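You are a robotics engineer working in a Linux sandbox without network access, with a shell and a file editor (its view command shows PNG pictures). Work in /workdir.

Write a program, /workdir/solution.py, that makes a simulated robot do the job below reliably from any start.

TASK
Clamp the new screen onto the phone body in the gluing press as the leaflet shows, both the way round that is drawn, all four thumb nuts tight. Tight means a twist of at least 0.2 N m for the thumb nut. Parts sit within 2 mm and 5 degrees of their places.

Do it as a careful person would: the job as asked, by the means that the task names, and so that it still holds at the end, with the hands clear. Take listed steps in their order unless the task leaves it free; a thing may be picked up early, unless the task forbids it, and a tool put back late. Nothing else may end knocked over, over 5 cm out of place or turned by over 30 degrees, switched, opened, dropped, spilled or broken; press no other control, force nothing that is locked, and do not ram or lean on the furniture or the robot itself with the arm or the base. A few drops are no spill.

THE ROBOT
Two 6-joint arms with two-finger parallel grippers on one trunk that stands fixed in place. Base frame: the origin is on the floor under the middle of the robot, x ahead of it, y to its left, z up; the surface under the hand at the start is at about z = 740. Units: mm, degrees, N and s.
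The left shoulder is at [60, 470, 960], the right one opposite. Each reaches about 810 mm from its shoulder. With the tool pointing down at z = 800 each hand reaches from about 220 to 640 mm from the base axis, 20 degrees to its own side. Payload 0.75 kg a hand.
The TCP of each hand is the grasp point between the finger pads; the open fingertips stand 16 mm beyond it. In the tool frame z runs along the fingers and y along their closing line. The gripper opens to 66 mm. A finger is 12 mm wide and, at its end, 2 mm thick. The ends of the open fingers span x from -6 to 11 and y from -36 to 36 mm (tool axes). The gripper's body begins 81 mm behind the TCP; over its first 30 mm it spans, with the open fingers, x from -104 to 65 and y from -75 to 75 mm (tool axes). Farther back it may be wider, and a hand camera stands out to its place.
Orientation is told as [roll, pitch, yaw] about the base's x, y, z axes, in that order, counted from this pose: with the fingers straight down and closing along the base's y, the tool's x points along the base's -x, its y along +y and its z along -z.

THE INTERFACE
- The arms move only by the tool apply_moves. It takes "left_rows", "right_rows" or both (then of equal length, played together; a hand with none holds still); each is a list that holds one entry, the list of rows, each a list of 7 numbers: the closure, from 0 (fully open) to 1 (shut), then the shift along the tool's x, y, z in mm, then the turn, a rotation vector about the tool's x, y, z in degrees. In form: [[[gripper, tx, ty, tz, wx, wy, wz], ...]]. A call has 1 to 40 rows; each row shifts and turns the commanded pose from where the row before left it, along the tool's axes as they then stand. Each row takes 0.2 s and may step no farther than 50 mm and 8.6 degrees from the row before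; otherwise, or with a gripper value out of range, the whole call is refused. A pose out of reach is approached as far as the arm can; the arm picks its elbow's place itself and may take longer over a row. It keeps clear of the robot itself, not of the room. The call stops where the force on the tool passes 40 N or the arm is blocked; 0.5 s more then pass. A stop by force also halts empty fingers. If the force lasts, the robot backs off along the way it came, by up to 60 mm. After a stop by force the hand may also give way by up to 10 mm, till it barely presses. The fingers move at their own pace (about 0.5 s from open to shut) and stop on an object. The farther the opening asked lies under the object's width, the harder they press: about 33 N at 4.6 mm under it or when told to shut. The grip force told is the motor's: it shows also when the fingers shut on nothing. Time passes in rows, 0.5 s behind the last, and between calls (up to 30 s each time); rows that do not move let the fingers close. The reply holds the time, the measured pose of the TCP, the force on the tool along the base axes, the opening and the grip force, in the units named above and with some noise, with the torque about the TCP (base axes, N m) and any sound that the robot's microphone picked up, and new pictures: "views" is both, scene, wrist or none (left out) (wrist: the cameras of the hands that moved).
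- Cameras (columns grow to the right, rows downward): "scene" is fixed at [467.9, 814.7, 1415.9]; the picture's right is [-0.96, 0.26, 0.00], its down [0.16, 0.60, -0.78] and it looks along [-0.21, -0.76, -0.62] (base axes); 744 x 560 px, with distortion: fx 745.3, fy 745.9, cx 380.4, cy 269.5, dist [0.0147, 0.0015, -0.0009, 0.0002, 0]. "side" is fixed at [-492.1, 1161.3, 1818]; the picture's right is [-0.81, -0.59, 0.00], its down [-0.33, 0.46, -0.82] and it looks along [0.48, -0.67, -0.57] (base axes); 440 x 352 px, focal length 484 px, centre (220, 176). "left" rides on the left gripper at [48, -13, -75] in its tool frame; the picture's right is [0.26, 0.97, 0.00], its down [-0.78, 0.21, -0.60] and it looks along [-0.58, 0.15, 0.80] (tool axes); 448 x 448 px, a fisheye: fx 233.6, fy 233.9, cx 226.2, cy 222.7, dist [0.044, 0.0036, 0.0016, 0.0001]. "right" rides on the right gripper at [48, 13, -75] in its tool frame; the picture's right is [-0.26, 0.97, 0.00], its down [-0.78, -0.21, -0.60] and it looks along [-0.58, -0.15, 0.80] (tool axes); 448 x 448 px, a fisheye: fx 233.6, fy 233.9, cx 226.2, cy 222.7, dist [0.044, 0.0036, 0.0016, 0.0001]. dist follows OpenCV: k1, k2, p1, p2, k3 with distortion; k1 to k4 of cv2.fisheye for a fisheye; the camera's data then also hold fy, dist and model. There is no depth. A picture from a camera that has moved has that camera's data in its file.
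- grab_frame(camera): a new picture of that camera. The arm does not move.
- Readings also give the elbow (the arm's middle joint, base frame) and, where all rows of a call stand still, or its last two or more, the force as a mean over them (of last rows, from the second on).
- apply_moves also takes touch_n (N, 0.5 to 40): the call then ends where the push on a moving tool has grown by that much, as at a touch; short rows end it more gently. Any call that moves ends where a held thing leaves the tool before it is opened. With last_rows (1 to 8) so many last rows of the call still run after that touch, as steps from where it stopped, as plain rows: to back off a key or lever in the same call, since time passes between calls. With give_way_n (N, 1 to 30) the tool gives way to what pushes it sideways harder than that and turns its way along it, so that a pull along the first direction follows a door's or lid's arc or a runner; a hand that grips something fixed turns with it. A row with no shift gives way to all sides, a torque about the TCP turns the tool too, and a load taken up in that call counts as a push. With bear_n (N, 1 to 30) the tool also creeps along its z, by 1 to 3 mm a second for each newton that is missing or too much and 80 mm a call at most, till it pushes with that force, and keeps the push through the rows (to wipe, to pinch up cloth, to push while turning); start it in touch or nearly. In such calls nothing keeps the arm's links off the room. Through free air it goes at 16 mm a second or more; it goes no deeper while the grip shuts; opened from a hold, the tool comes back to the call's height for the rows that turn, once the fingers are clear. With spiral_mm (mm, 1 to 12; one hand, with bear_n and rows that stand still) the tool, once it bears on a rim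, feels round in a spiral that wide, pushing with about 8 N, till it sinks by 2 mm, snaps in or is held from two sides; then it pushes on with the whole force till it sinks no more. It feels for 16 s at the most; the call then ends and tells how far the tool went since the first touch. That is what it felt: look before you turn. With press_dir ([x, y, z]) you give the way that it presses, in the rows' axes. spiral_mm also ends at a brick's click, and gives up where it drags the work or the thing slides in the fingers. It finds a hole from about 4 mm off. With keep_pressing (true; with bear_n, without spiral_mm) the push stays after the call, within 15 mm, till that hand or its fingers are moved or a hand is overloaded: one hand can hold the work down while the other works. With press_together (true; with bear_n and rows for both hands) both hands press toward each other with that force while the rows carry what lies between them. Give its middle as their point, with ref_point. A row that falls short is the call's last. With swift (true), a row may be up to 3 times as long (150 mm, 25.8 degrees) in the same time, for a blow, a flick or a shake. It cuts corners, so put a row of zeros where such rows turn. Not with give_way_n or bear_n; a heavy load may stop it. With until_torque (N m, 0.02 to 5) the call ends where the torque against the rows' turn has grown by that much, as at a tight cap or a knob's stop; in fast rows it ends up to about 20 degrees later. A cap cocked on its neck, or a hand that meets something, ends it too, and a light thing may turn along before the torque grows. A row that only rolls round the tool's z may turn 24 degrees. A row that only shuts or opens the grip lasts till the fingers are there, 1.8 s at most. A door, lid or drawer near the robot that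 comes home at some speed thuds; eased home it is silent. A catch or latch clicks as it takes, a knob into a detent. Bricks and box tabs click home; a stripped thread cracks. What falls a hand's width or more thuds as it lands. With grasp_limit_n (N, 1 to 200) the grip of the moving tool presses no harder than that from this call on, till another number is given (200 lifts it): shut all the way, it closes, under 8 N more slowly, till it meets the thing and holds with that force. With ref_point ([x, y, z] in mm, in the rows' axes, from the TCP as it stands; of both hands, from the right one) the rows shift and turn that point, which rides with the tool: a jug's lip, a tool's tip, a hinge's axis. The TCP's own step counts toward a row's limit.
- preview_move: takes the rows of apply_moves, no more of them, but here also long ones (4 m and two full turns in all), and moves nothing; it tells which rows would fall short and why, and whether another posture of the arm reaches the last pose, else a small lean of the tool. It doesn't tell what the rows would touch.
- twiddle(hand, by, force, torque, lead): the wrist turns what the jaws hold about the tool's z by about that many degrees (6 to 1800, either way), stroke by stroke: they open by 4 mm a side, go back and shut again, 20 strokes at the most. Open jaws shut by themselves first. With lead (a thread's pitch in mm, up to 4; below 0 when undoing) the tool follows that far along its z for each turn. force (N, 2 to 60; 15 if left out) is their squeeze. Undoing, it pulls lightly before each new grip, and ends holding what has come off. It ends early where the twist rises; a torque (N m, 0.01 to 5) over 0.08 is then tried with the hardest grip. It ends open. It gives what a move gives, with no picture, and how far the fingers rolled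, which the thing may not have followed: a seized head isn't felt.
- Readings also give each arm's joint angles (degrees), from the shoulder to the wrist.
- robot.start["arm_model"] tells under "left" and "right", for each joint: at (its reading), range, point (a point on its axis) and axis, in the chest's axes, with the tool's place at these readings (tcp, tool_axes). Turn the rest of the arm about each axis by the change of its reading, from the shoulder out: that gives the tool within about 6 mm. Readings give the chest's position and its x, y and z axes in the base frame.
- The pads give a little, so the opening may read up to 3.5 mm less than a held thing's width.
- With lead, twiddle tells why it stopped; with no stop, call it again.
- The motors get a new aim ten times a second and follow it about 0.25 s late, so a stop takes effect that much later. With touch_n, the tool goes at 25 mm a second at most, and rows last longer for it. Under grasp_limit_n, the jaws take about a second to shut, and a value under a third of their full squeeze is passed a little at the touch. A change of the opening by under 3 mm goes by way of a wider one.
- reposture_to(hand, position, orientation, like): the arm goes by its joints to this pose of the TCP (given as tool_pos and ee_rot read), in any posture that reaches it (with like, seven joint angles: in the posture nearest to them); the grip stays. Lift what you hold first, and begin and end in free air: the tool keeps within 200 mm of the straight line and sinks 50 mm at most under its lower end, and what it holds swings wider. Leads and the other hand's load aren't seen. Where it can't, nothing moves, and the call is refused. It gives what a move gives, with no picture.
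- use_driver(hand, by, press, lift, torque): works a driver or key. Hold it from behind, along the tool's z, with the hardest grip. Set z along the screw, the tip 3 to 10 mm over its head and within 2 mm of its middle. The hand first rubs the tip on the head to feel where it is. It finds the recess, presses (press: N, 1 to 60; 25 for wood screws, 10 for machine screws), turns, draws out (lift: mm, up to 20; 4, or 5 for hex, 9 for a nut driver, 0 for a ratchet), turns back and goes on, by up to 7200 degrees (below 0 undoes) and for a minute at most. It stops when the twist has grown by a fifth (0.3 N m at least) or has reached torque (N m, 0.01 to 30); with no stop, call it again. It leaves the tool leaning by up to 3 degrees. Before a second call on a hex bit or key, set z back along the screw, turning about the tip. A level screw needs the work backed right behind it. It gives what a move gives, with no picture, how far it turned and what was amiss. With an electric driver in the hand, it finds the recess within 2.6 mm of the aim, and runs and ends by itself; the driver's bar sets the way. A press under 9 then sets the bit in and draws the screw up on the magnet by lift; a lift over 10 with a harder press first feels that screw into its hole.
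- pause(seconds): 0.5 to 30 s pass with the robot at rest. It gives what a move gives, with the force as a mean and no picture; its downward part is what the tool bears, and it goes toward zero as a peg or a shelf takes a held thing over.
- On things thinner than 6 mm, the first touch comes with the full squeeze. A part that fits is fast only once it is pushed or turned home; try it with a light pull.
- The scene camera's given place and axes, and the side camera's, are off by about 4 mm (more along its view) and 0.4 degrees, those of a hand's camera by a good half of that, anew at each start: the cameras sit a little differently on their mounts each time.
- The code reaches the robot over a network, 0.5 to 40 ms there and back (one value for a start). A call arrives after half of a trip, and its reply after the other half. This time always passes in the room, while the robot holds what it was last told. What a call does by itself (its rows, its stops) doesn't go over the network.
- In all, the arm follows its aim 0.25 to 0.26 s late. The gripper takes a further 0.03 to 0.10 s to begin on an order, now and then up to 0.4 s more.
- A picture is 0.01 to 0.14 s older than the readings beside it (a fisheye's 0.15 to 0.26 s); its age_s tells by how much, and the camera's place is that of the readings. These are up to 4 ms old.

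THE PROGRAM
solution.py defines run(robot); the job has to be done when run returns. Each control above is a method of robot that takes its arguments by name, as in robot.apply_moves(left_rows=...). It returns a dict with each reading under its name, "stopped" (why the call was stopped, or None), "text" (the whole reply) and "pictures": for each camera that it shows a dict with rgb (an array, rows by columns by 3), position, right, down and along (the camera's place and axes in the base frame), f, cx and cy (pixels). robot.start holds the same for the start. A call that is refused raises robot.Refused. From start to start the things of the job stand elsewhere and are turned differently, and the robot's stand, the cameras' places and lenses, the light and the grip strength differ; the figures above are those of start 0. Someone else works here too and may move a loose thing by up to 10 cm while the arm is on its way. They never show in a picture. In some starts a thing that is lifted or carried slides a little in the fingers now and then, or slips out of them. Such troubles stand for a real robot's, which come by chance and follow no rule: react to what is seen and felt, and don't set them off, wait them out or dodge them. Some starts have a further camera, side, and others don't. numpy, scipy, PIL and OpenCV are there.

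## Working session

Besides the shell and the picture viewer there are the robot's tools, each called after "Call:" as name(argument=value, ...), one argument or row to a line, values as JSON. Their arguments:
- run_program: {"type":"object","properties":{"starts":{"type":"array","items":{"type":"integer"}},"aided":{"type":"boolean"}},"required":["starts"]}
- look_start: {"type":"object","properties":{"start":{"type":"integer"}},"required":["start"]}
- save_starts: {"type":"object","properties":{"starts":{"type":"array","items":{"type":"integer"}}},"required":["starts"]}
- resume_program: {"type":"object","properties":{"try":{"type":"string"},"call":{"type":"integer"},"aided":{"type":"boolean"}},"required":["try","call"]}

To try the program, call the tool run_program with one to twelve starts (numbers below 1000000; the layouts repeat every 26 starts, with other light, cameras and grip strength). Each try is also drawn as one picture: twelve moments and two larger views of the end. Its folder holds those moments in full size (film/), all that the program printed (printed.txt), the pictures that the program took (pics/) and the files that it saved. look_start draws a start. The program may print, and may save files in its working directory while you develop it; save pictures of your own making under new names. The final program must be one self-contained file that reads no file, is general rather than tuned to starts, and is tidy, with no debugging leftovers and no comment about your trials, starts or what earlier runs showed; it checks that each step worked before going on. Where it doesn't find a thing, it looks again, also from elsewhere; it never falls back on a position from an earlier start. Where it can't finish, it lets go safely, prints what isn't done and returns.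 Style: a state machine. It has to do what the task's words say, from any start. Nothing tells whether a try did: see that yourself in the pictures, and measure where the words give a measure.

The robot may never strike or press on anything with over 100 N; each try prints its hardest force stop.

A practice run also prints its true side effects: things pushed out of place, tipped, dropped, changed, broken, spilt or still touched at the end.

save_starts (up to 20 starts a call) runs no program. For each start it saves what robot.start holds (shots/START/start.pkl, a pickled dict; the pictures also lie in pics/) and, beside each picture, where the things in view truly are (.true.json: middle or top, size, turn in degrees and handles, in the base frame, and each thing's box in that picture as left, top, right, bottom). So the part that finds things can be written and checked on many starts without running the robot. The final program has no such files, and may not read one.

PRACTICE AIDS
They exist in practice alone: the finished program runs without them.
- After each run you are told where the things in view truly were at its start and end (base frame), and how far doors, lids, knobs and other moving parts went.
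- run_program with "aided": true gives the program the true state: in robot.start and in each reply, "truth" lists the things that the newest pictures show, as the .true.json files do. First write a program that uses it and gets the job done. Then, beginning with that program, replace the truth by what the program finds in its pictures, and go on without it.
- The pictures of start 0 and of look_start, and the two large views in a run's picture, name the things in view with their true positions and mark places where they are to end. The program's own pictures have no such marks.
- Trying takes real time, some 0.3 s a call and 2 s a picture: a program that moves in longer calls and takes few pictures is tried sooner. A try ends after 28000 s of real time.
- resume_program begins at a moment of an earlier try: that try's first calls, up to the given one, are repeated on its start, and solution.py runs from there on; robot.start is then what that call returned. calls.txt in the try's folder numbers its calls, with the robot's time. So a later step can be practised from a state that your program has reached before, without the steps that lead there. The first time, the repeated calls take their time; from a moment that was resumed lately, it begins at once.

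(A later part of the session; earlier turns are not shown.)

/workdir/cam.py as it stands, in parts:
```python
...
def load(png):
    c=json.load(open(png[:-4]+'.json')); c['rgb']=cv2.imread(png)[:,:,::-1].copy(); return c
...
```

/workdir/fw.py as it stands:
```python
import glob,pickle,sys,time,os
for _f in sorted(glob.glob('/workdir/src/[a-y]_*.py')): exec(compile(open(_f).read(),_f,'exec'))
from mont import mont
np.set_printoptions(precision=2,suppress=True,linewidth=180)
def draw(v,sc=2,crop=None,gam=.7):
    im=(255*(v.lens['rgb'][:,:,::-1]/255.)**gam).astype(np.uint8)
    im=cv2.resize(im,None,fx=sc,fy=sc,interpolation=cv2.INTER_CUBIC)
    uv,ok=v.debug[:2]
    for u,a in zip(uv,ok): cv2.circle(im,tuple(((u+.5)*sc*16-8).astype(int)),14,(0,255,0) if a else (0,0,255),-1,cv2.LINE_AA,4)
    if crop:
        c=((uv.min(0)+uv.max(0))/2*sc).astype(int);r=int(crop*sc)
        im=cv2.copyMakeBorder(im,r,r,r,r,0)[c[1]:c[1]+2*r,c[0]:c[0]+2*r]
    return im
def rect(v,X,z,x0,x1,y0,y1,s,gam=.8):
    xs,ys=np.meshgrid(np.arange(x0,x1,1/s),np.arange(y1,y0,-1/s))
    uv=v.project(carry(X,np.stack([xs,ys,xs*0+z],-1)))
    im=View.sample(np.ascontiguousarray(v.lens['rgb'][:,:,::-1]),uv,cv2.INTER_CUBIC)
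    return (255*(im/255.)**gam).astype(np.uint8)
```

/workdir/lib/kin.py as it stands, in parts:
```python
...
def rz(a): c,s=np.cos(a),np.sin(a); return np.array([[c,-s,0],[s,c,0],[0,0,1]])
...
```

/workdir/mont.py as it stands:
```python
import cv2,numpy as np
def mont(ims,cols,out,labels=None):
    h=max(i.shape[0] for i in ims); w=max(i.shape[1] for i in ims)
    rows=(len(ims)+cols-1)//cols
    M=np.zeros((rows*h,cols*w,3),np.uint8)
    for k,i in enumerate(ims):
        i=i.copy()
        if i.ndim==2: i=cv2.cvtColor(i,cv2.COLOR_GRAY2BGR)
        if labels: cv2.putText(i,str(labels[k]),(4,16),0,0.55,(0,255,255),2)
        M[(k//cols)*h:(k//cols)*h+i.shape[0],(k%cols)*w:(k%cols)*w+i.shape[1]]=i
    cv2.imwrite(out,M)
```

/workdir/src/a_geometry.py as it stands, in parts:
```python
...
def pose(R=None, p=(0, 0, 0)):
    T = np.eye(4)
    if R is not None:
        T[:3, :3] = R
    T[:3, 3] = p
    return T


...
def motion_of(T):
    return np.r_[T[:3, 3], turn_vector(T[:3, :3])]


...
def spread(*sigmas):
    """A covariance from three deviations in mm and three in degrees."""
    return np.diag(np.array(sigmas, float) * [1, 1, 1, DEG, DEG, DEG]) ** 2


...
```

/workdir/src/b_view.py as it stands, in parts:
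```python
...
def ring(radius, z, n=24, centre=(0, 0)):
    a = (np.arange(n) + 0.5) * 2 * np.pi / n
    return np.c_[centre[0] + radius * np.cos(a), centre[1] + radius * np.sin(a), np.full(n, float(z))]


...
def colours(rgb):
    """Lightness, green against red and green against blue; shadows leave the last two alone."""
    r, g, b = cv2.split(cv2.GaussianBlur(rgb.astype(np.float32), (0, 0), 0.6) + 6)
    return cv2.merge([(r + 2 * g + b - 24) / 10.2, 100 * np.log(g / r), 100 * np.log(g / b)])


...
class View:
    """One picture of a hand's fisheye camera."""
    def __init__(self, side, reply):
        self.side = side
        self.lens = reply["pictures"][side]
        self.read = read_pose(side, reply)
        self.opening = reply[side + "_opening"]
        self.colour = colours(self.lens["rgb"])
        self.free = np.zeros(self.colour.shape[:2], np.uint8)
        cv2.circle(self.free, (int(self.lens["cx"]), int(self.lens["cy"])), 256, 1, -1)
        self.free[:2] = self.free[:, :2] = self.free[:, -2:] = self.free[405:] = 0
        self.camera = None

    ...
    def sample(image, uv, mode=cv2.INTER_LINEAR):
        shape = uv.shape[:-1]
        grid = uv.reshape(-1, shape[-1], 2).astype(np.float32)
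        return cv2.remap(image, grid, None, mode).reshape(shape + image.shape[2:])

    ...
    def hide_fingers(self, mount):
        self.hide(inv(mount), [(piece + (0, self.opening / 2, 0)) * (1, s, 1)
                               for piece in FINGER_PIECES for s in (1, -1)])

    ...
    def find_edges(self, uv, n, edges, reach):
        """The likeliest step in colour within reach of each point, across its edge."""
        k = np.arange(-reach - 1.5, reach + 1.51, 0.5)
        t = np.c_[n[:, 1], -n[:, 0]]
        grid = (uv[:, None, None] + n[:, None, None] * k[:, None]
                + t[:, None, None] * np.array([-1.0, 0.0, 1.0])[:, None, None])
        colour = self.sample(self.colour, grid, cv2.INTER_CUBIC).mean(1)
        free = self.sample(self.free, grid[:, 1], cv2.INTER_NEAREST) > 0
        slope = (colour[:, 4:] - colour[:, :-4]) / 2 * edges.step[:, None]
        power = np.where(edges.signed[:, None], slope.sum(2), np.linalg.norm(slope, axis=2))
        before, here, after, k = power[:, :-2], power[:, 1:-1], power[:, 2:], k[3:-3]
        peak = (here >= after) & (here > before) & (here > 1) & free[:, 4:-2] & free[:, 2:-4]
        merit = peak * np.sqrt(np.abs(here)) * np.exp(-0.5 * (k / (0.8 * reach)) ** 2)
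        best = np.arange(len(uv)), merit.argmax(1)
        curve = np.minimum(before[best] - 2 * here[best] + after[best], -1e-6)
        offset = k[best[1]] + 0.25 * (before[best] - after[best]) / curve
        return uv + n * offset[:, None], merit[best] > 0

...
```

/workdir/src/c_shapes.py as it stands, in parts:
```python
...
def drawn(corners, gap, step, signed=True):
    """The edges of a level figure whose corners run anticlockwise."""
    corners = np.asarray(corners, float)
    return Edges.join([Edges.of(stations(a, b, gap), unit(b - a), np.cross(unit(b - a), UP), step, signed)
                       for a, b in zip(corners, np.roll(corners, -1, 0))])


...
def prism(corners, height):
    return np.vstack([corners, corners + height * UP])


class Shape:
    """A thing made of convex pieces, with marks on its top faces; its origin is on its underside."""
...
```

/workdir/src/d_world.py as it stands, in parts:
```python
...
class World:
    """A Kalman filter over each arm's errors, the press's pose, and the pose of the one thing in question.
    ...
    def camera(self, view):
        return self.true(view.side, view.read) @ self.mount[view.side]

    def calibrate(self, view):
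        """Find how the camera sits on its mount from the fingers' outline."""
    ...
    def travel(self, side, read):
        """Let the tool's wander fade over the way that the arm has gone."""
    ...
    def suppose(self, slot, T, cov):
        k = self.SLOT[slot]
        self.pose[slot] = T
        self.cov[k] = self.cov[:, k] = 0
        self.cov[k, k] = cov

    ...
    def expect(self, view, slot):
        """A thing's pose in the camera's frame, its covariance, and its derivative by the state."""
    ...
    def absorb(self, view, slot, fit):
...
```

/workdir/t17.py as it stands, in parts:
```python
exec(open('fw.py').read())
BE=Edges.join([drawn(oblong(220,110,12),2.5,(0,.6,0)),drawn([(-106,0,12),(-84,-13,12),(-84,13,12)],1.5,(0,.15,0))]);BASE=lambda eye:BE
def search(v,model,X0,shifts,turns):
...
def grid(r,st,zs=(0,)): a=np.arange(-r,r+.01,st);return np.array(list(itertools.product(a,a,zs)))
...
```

View /workdir/v/a.png

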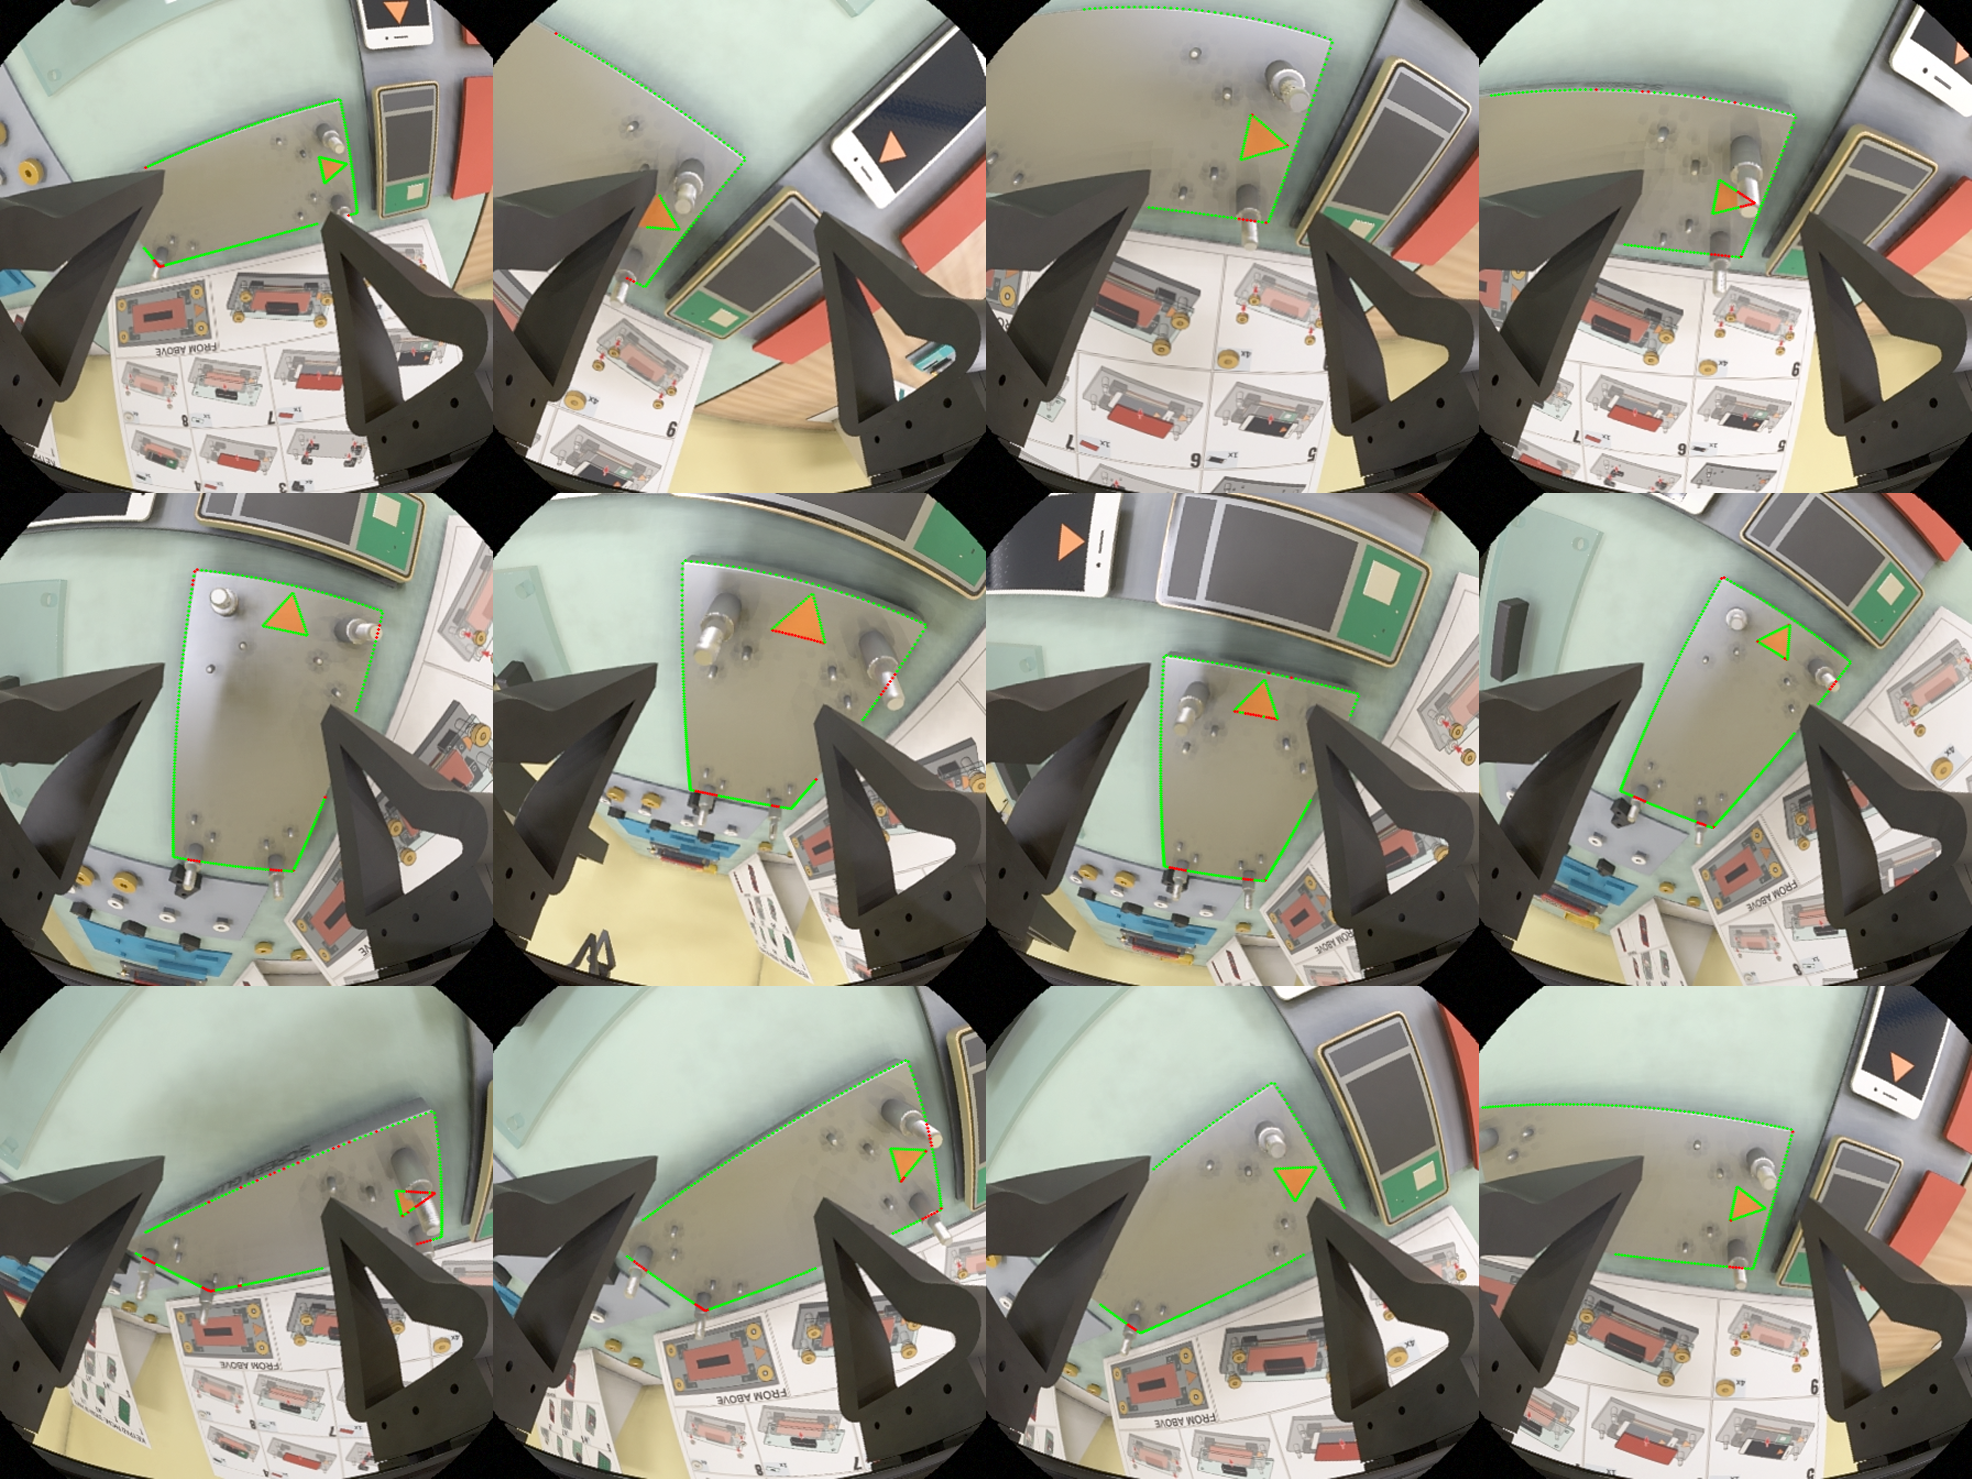

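```bash
cd /workdir; python - <<'E'
p='src/b_view.py';s=open(p).read()
s=s.replace('''    r, g, b = cv2.split(cv2.GaussianBlur(rgb.astype(np.float32), (0, 0), 0.6) + 6)
    return cv2.merge([(r + 2 * g + b - 24) / 10.2,''','''    r, g, b = cv2.split(rgb)
    return cv2.merge([(r + 2 * g + b - 24) / 10.2,''')
s=s.replace('''        self.colour = colours(self.lens["rgb"])
''','''        self.rgb = cv2.GaussianBlur(self.lens["rgb"].astype(np.float32), (0, 0), 0.6) + 6
        self.colour = colours(self.rgb)
''')
s=s.replace('''        colour = self.sample(self.colour, grid, cv2.INTER_CUBIC).mean(1)
''','''        rgb = self.sample(self.rgb, grid, cv2.INTER_CUBIC).mean(1)
        tint = 100 * rgb / np.maximum(rgb.mean(1, keepdims=True), 6)
        colour = np.dstack([rgb @ (1, 2, 1) / 10.2, tint @ (-1, 1, 0), tint @ (0, 1, -1)])
''')
open(p,'w').write(s)
E
python t17.py | awk 'NR%4==0 || /\{/'
```

```text
0 16 0.88 180 0.24 [-0.05  0.27  0.19 -0.07 -0.01  0.16] 0.7 [-0.14  0.1  -0.07  0.12  0.12  0.37] 0.04
0 12 0.94 289 0.21 [-0.2   0.32  0.02  0.03  0.08  0.02] 0.3 [-0.16  0.12 -0.13  0.13  0.18  0.33] 0.05
0 8 0.93 226 0.23 [ 0.03  0.22 -0.27  0.13  0.15  0.12] 0.8 [-0.17  0.15 -0.17  0.13  0.21  0.28] 0.05
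3 17 0.96 162 0.29 [-0.49 -1.02 -1.1   0.21 -0.36 -0.32] 5.0 [ 0.77  1.01 -1.19  0.34  2.92  2.44] 0.07
3 13 0.95 274 0.24 [ 0.01  0.37  0.03  0.24 -0.14  0.06] 1.3 [ 0.64  1.16 -1.74  0.31  3.73  1.99] 0.05
3 9 0.97 209 0.19 [-0.38 -0.09 -0.2  -0.04  0.08 -0.02] 0.5 [ 0.66  1.21 -1.79  0.29  3.77  2.09] 0.05
8 18 0.94 97 0.23 [0.61 1.47 0.17 0.13 0.16 0.01] 1.7 [-0.01  0.43 -0.14  1.84  0.43 -2.93] 0.04
8 14 0.84 246 0.27 [ 0.39 -1.22  0.66 -0.17  0.02 -0.05] 2.4 [-0.29  0.64 -0.67  2.13  1.26 -3.55] 0.05
8 10 0.84 222 0.28 [ 0.04  0.09  0.46  0.19 -0.12  0.03] 1.8 [-0.28  0.68 -0.68  2.06  1.3  -3.66] 0.05
13 19 0.94 243 0.26 [ 8.72  4.52  6.88  1.91  0.23 -1.44] 4.1 [ 1.14  0.29  0.36 -1.41  0.67  0.25] 0.74
13 15 0.93 273 0.23 [-0.34 -0.98 -0.65 -0.17 -0.27 -0.1 ] 2.2 [ 1.51  0.29 -0.39 -2.51  1.71  1.  ] 0.05
13 11 0.81 201 0.26 [ 0.68  0.25  0.39  0.26 -0.03  0.02] 1.3 [ 1.44  0.3  -0.41 -2.37  1.85  0.77] 0.05
13 21 0.97 65 0.22 [-1.13  0.23 -0.5   0.09  0.07 -0.04] 4.2 [ 1.44  0.29 -0.4  -2.4   1.86  0.81] 0.05
{'[ 0.  1. -0.]0.6': (np.float64(-0.03), 2603), '[-1.  0.  0.]0.6': (np.float64(-0.05), 1700), '[ 0. -1.  0.]0.6': (np.float64(-0.01), 3326), '[1. 0. 0.]0.6': (np.float64(0.05), 1152), '[-0.5 -0.9  0. ]0.15': (np.float64(0.25), 694), '[1. 0. 0.]0.15': (np.float64(0.01), 714), '[-0.5  0.9  0. ]0.15': (np.float64(0.35), 668)}
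```

```bash
cd /workdir; cat > t19.py <<'E'
exec(open('fw.py').read())
cal=pickle.load(open('w17.pkl','rb'));ims=[]
def gridlines(im,x0,y1,s,xs,ys):
    for x in xs: cv2.line(im,(int((x-x0)*s),0),(int((x-x0)*s),8),(0,0,255),1)
    for y in ys: cv2.line(im,(0,int((y1-y)*s)),(8,int((y1-y)*s)),(0,0,255),1)
    return im
for st in (0,3):
  L=pickle.load(open(f'runs/005_start{st}/log.pkl','rb'));W=World();W.mount,W.error,W.cov=cal[st]
  for i,n,z in ((21,'phone body',21),(23,'new screen',16),(25,'silicone pad',18),(2,'pressure plate',8)):
    t=[t for t in L[0]['truth'] if t['name']==n][0];print(t)
    v=View('left',L[i]);X=inv(W.camera(v))@pose(rz(t['yaw']*DEG),t['centre'][:2]+[740])
    ims.append(gridlines(rect(v,X,z,-115,115,-55,55,4),-115,55,4,range(-110,111,10),range(-50,51,10)))
mont(ims,2,'v/a.png')
E
python t19.py
```

```text
{'name': 'phone body', 'centre': [445.0, 245.0, 757.0], 'size': [126.0, 58.0, 8.0], 'yaw': -177.0, 'tilt': 0, 'foot_top_z': [753.0, 761.0]}
{'name': 'new screen', 'centre': [291.0, 238.0, 754.0], 'size': [126.0, 58.0, 3.0], 'yaw': -177.0, 'tilt': 0, 'foot_top_z': [753.0, 756.0]}
{'name': 'silicone pad', 'centre': [287.0, 328.0, 755.0], 'size': [126.0, 58.0, 5.0], 'yaw': 3.0, 'tilt': 0, 'foot_top_z': [753.0, 758.0]}
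{'name': 'pressure plate', 'centre': [288.0, 75.0, 756.0], 'size': [212.0, 94.0, 32.0], 'yaw': -78.0, 'tilt': 0, 'foot_top_z': [740.0, 772.0]}
{'name': 'phone body', 'centre': [462.0, 185.0, 757.0], 'size': [126.0, 58.0, 8.0], 'yaw': -180.0, 'tilt': 0, 'foot_top_z': [753.0, 761.0]}
{'name': 'new screen', 'centre': [308.0, 185.0, 754.0], 'size': [126.0, 58.0, 3.0], 'yaw': -180.0, 'tilt': 0, 'foot_top_z': [753.0, 756.0]}
{'name': 'silicone pad', 'centre': [308.0, 275.0, 755.0], 'size': [126.0, 58.0, 5.0], 'yaw': 0.0, 'tilt': 0, 'foot_top_z': [753.0, 758.0]}
{'name': 'pressure plate', 'centre': [267.0, 12.0, 756.0], 'size': [212.0, 94.0, 32.0], 'yaw': -88.0, 'tilt': 0, 'foot_top_z': [740.0, 772.0]}
```

View /workdir/v/a.png

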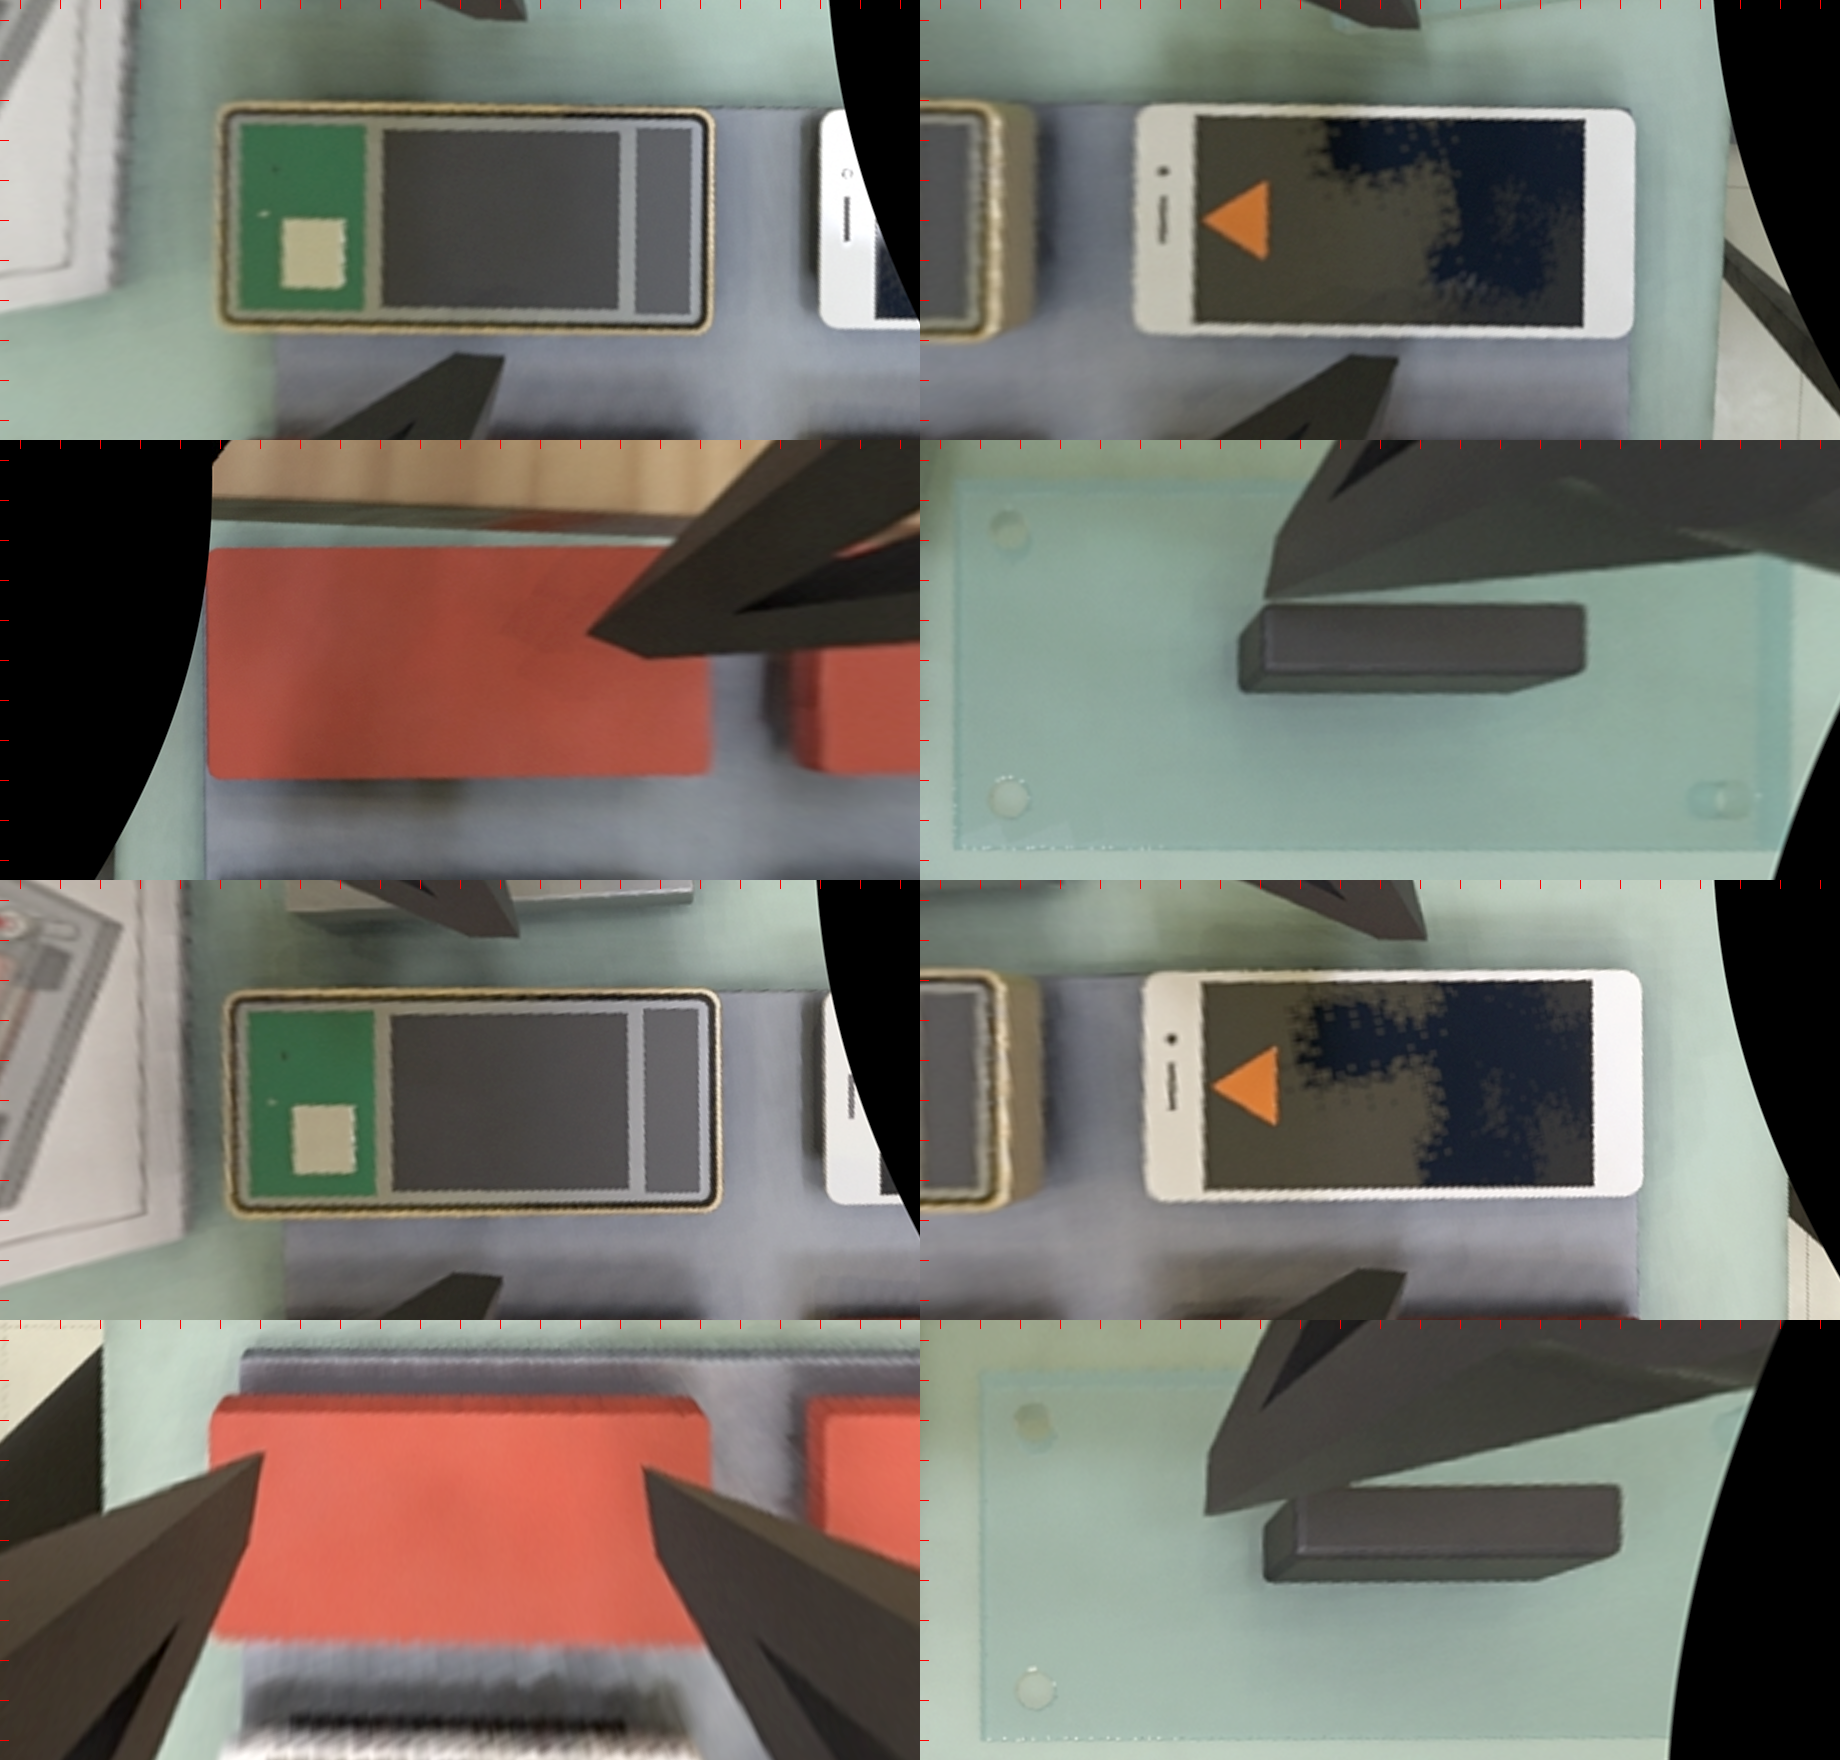

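```bash
cd /workdir; cat > t20.py <<'E'
exec(open('t17.py').read().split('out={}')[0])
from scipy.optimize import minimize
cal=pickle.load(open('w17.pkl','rb'))
def block(p):
    w,l,h,c,hr,o=p
    prof=[(0,0),(w,0),(w,h),(c,h),(0,h-c)]
    a=np.array([(x,y,z) for x,z in prof for y in (-l,w)]);
    return Shape([a,a[:,[1,0,2]]],1.2,(.3,0,0),marks=[drawn(ring(hr,h,12,cc),2,(.6,0,0)) for cc in ((o,o-16),(o-16,o))])
def nut(p):
    r,zh,h,rc,hr=p
    return Shape([prism(ring(r,zh),h-zh),prism(ring(rc,0,16),zh)],1.7,(0,.1,-.1),marks=[drawn(ring(hr,h,16),2,(.3,0,0))])
def washer(p):
    r,h,hr=p
    return Shape([prism(ring(r,0),h)],2,(-.3,0,0),marks=[drawn(ring(hr,h,16),2,(.3,0,0))])
P0={'corner block':(block,[14,15,17,2.5,2.3,8]),'thumb nut':(nut,[13.3,6,14,7,4.2]),'nylon washer':(washer,[10,4,4.5])}
data={k:[] for k in P0};ims=[]
for st in (0,3,8,13):
  L=pickle.load(open(f'runs/005_start{st}/log.pkl','rb'));W=World();W.calibrate(View('right',L[29]))
  for i in range(29,48):
    if 'right' not in L[i]['pictures']: continue
    v=View('right',L[i]);v.hide_fingers(W.mount['right']);W.travel('right',v.read)
    for t in L[0]['truth']:
      if t['name'] not in P0 or t['tilt']>2 or np.hypot(*(np.array(t['centre'][:2])-v.read[:2,3]))>45: continue
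      f,p=P0[t['name']];m=f(p);first=not any(len(d) and d[-1][0]==st for d in data.values())
      best=None
      for k in range(4 if f is block else 1):
        T=pose(rz((t['yaw']+90*k)*DEG),t['centre'][:2]+[t['foot_top_z'][0]])
        W.suppose('thing',T,spread(1,1,.3,.2,.2,1));X0,S,H=W.expect(v,'thing')
        s=search(v,m,X0,grid(24 if first else 8,1.5,(-6,0,6) if first else (0,)),np.array([-3,0,3])*DEG)
        ft=v.fit(m,X0,S,s,reaches=(4,3,2,2))
        if best is None or ft.count>best[0].count: best=(ft,T,k,v.debug,X0,S)
      ft,T,k,v.debug,X0,S=best;W.suppose('thing',T,spread(1,1,.3,.2,.2,1))
      if ft.share>.5: W.absorb(v,'thing',ft);data[t['name']].append((st,v,ft.X,X0,S))
      if st in (0,3): ims.append(draw(v,3,45))
      print(st,i,t['name'],k,round(ft.share,2),ft.count,motion_of(inv(X0)@ft.X)/[1,1,1,DEG,DEG,DEG])
mont(ims[:35],7,'v/a.png')
for n,(f,p) in P0.items():
    def cost(p):
        m=f(p);c=0
        for st,v,X,X0,S in data[n]:
            ft=v.fit(m,X0,S+spread(.5,.5,.5,.2,.2,.2),X,reaches=(2,2));ms=v.debug[2];fd=v.debug[6]
            d=motion_of(inv(X0)@ft.X)
            c+=np.mean(np.where(fd,np.minimum(ms**2,1),1))+d@np.linalg.solve(S,d)*.003
        return c/len(data[n])
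    p=np.array(p,float);r=minimize(cost,p,method='Nelder-Mead',options=dict(maxfev=120,initial_simplex=np.vstack([p,p+.5*np.eye(len(p))])))
    print(n,r.x,cost(p),r.fun)
E
time python t20.py | tail -50
```

```text
0 39 thumb nut 0 0.88 65 [ 2.82  0.88  0.06  0.06 -0.23  0.01]
0 40 thumb nut 0 0.99 73 [ 1.7   0.41  0.28  0.13 -0.14  0.  ]
0 41 thumb nut 0 0.88 68 [ 2.1   0.81 -0.35  0.07  0.16  0.14]
0 42 thumb nut 0 0.8 59 [ 1.89 -0.13  0.36 -0.05 -0.07  0.  ]
0 44 nylon washer 0 0.84 37 [-0.12 -0.09  0.08 -0.    0.01 -0.01]
0 45 nylon washer 0 1.0 44 [-0.41 -0.08  0.22 -0.02  0.02 -0.03]
0 46 nylon washer 0 0.93 41 [-0.15  0.68  0.17  0.01  0.01 -0.01]
0 47 nylon washer 0 0.82 36 [-0.02  0.66  0.12  0.04 -0.    0.  ]
3 34 corner block 0 0.75 146 [-1.63 -0.71 -1.59  0.19  0.43 -0.68]
3 35 corner block 0 0.77 154 [ 1.6   1.09  1.67  1.34 -0.41  0.16]
3 36 corner block 0 0.68 122 [ 2.24 -0.15 -1.51  0.19  0.07  0.21]
3 37 corner block 0 0.56 97 [ 0.39 -0.33  0.23 -0.07  0.02 -0.1 ]
3 39 thumb nut 0 0.91 67 [ 0.11 -2.46  1.24 -0.2   0.22 -0.1 ]
3 40 thumb nut 0 0.88 56 [-0.49 -1.73  0.81 -0.1   0.02 -0.06]
3 41 thumb nut 0 0.83 67 [ 0.13 -1.12 -0.47  0.14  0.    0.05]
3 42 thumb nut 0 0.81 60 [-0.51 -1.07  0.22 -0.03  0.1  -0.08]
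3 44 nylon washer 0 0.91 40 [ 2.64 -0.53 -0.03 -0.05 -0.15  0.06]
3 45 nylon washer 0 1.0 44 [ 0.73 -0.31  0.47 -0.04 -0.02  0.03]
3 46 nylon washer 0 0.91 40 [ 1.81  0.16 -0.39 -0.05 -0.06 -0.03]
3 47 nylon washer 0 0.84 37 [ 1.48 -0.32 -0.22 -0.   -0.06  0.01]
8 29 corner block 0 0.71 122 [-4.33  0.42 -0.73  0.07  1.76 -3.13]
8 30 corner block 0 0.71 121 [ 0.8  -0.64 -0.    0.08 -0.45 -0.64]
8 31 corner block 0 0.62 113 [-0.24  0.9   0.76  0.35  0.22  1.14]
8 32 corner block 0 0.5 94 [ 0.07 -0.42 -0.41 -0.08  0.11 -0.18]
8 34 corner block 0 0.73 140 [ 1.07  0.41 -0.18 -0.22 -0.08 -1.04]
8 34 thumb nut 0 0.86 64 [-0.1   0.01 -0.1  -0.02 -0.05 -0.01]
8 35 corner block 0 0.7 118 [ 1.42  0.82  0.61  0.11 -0.17 -0.62]
8 35 thumb nut 0 0.89 66 [ 0.25  0.2   0.15  0.04  0.05 -0.01]
8 36 nylon washer 0 0.95 42 [-0.54 -1.98  1.02 -0.03  0.04 -0.1 ]
8 36 corner block 0 0.66 114 [-0.71 -0.21 -0.21 -0.03 -0.04 -0.42]
8 37 corner block 0 0.53 95 [ 0.42  0.47 -0.57  0.    0.04 -0.32]
8 39 thumb nut 0 0.92 68 [-0.76  1.08 -0.07  0.07  0.02 -0.03]
8 40 thumb nut 0 0.82 61 [-0.31 -0.08  0.   -0.01  0.02 -0.  ]
8 41 thumb nut 0 0.89 66 [-1.16  2.95  0.55  0.17  0.01  0.13]
8 42 thumb nut 0 0.89 66 [-0.9   0.45 -0.04  0.04  0.04  0.04]
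8 44 corner block 0 0.63 109 [ 0.84  0.79 -0.02  0.1  -0.06 -0.1 ]
8 45 corner block 0 0.48 94 [ 2.09  0.4  -0.26  0.07 -0.15 -0.06]
8 46 corner block 0 0.61 107 [ 0.53 -1.22 -1.08 -0.27 -0.03  0.11]
8 47 corner block 0 0.6 109 [-1.85  0.36  0.4   0.05  0.33 -0.01]
13 29 corner block 0 0.74 141 [ 1.78  7.34 -4.47  1.65 -0.37  3.98]
13 30 corner block 0 0.6 104 [ 0.29 -2.09  0.65 -0.19 -0.21  0.17]
13 31 corner block 0 0.68 126 [-7.35  5.27  0.23  0.97  0.13 -0.77]
13 32 corner block 0 0.7 129 [-0.71  0.35 -0.25 -0.05 -0.02 -0.11]
13 34 nylon washer 0 0.91 40 [-2.79 -1.99  0.06 -0.22  0.19 -0.1 ]
13 35 nylon washer 0 1.0 44 [-2.46 -1.8   0.48 -0.24  0.14 -0.01]
13 36 nylon washer 0 0.91 40 [-0.43  0.76  0.69  0.14  0.1  -0.04]
13 37 nylon washer 0 0.8 35 [-1.89  0.59  0.7   0.06  0.26 -0.07]
corner block [13.12 16.04 16.8   1.63  2.78  7.9 ] 0.3739792912807077 0.16686420470772625
thumb nut [13.23  5.99 14.33  7.34  4.32] 0.20594277428936358 0.18507178902161564
nylon washer [10.08  3.73  4.41] 0.15344682999298875 0.1325122350105622
real	1m29.489s
user	1m27.773s
sys	0m1.159s
```

View /workdir/v/a.png

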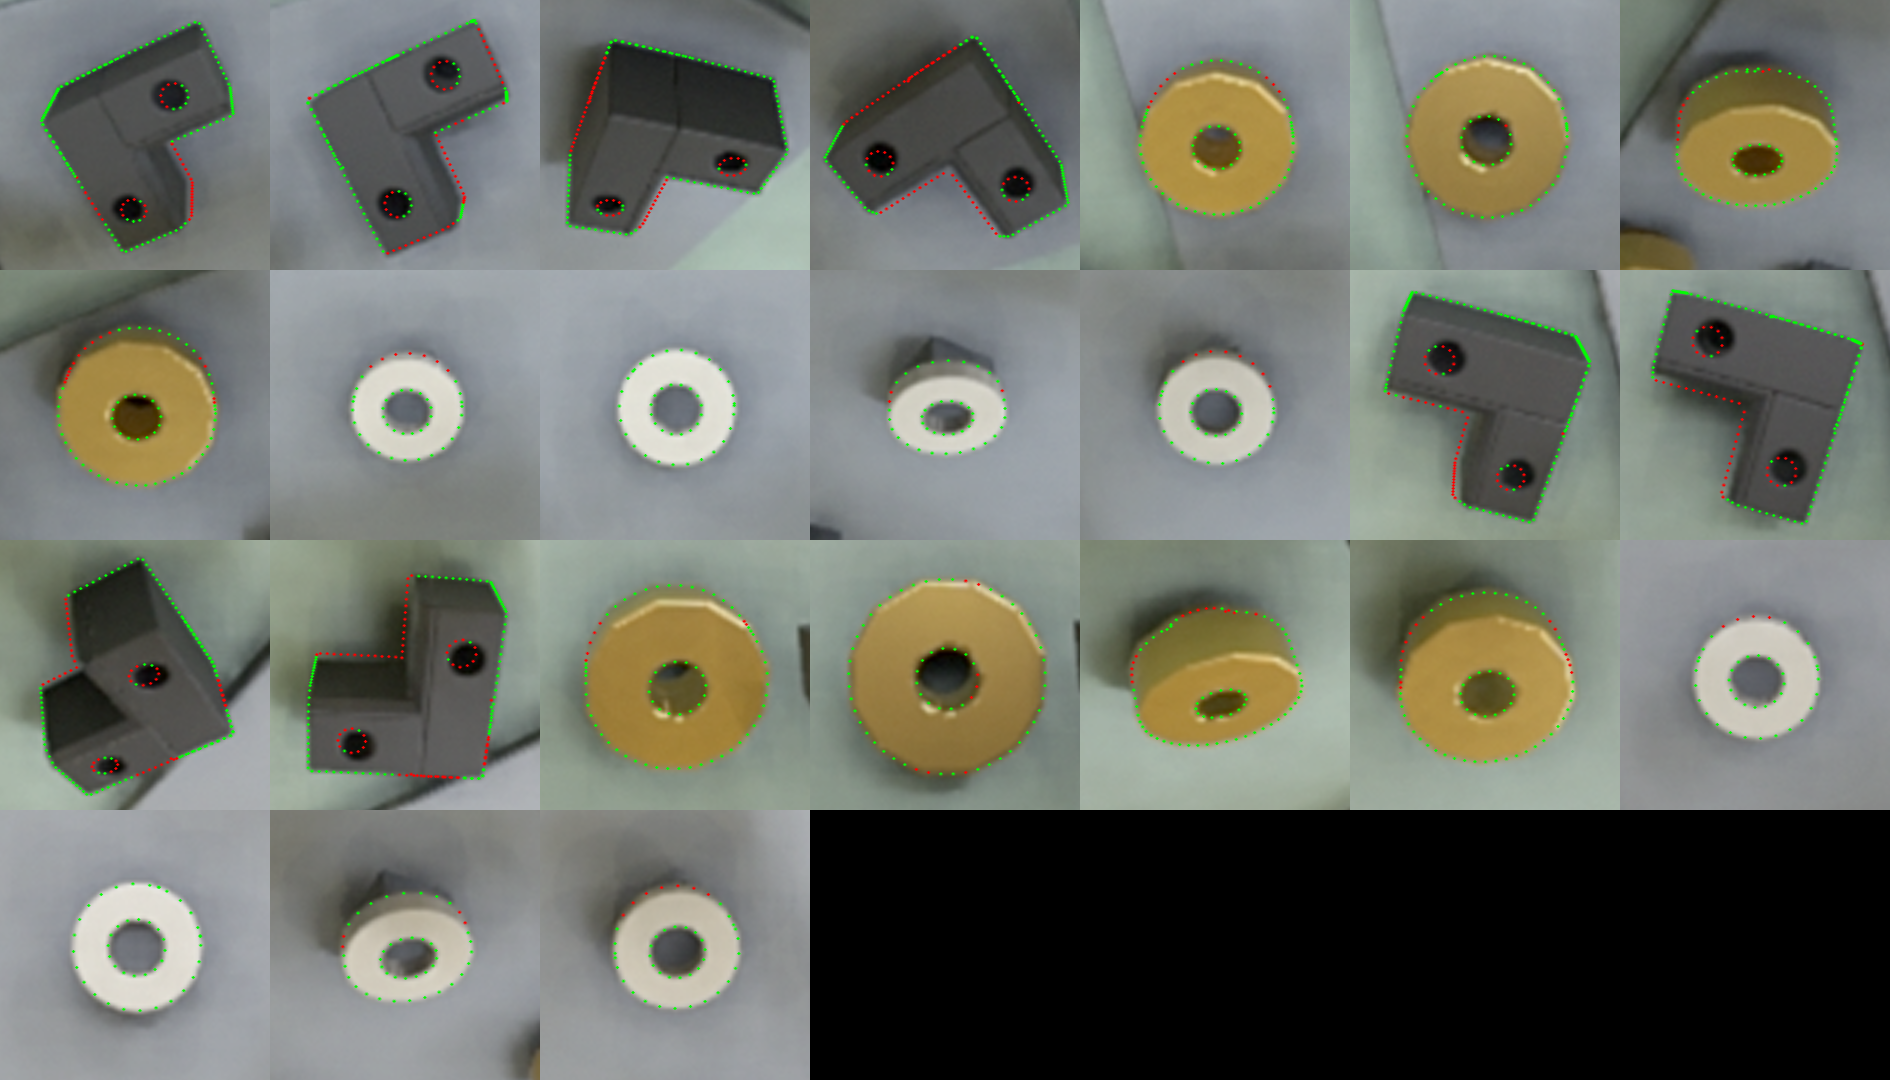

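```bash
cd /workdir; python - <<'E'
s=open('t20.py').read()
s=s.replace("w,l,h,c,hr,o=p","w,l,h,c,ch,hr,o,o2=p").replace("(0,h-c)","(0,h-ch)").replace("((o,o-16),(o-16,o))","((o,-o2),(-o2,o))").replace("[14,15,17,2.5,2.3,8]","[13,16,17,2,2.5,2.7,7.8,8]")
s=s.replace("for n,(f,p) in P0.items():","for n,(f,p) in list(P0.items())[:1]:").replace("maxfev=120","maxfev=300").replace("p+.5*","p+.3*")
open('t20.py','w').write(s)
E
python t20.py | tail -1 &
cat > t21.py <<'E'
exec(open('t17.py').read().split('out={}')[0])
cal=pickle.load(open('w17.pkl','rb'));ims=[]
for st in (0,3,8,13):
  L=pickle.load(open(f'runs/005_start{st}/log.pkl','rb'));W=World();W.mount,W.error,W.cov=cal[st]
  B=[t for t in L[0]['truth'] if t['name']=='press base'][0]
  W.suppose('press',pose(rz(np.radians(B['yaw'])),B['centre'][:2]+[740]),spread(1,1,.2,.1,.1,.3))
  acc={}
  for i in range(8,20):
    v=View('left',L[i]);v.hide_fingers(W.mount['left']);W.travel('left',v.read)
    X0,S,H=W.expect(v,'press');f=v.fit(BASE,X0,S);W.absorb(v,'press',f)
    sx=-1 if st!=8 else 1
    if i not in (8,9,13,14,15,17): continue
    for k,(x,y,z) in enumerate(((92,35,54.5),(92,-35,54.5),(92,35,33),(92,-35,33),(71.4,21.4,20.5),(55.4,37.4,20.5),(71.4,-21.4,20.5),(55.4,-37.4,20.5))):
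      im=rect(v,f.X,z,sx*x-10,sx*x+10,y-10,y+10,10,1)[:200,:200].astype(float);acc.setdefault(k,[]).append(im)
  for k in range(8):
    im=np.median(acc[k],0);im=((im-im.min())/(im.max()-im.min())*255).astype(np.uint8)
    cv2.circle(im,(100,100),[40,65,20,20][k//2],(0,0,255),1);cv2.circle(im,(100,100),1,(0,0,255),-1);ims.append(im)
mont(ims,8,'v/b.png')
E
python t21.py; wait
```

```text
corner block [13.15 15.99 16.71  1.68  2.19  2.8   8.    8.02] 0.1952831972420528 0.1767639701762704
```

View /workdir/v/b.png

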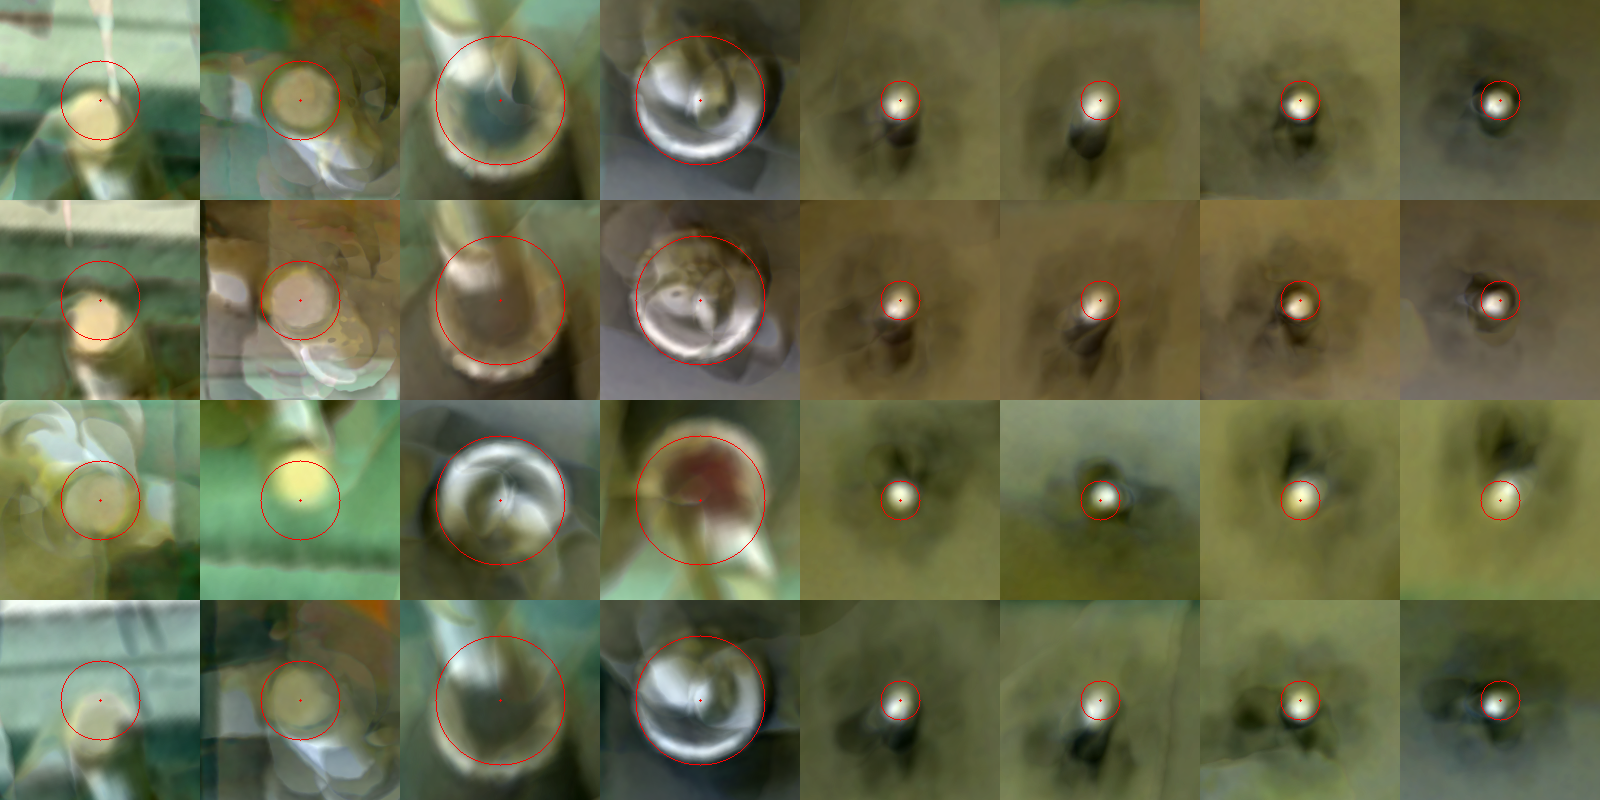

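```bash
cd /workdir; sed -i 's/oblong(220,110,12)/oblong(220,110,14)/; s/\[(-106,0,12),(-84,-13,12),(-84,13,12)\]/[(-106.6,0,14),(-84,-13.25,14),(-84,13.25,14)]/' t17.py; python t17.py | tail -2
sed -i 's/((92,35,54.5),(92,-35,54.5),(92,35,33),(92,-35,33),(71.4,21.4,20.5),(55.4,37.4,20.5),(71.4,-21.4,20.5),(55.4,-37.4,20.5))/((92,34.4,54.7),(92,-34.4,54.7),(92,34.4,34),(92,-34.4,34),(71.4,21.4,22.5),(55.4,37.4,22.5),(71.4,-21.4,22.5),(55.4,-37.4,22.5))/' t21.py; python t21.py; python t19.py >/dev/null
python - <<'E'
import cv2,numpy as np
a=cv2.imread('/workdir/v/a.png')[:880];b=cv2.imread('/workdir/v/b.png')
cv2.imwrite('/workdir/v/a.png',np.vstack([a,np.pad(b,((0,0),(0,a.shape[1]-b.shape[1]),(0,0)))]))
E
```

```text
13 21 0.96 65 0.23 [-1.24  0.23 -0.5   0.1   0.07 -0.04] 5.0 [ 1.46  0.03 -0.31 -2.4   1.94  0.83] 0.06
{'[ 0.  1. -0.]0.6': (np.float64(-0.02), 2603), '[-1.  0.  0.]0.6': (np.float64(0.02), 1699), '[ 0. -1.  0.]0.6': (np.float64(-0.01), 3322), '[1. 0. 0.]0.6': (np.float64(0.06), 1151), '[-0.5 -0.9  0. ]0.15': (np.float64(0.06), 682), '[1. 0. 0.]0.15': (np.float64(-0.05), 752), '[-0.5  0.9  0. ]0.15': (np.float64(0.09), 661)}
```

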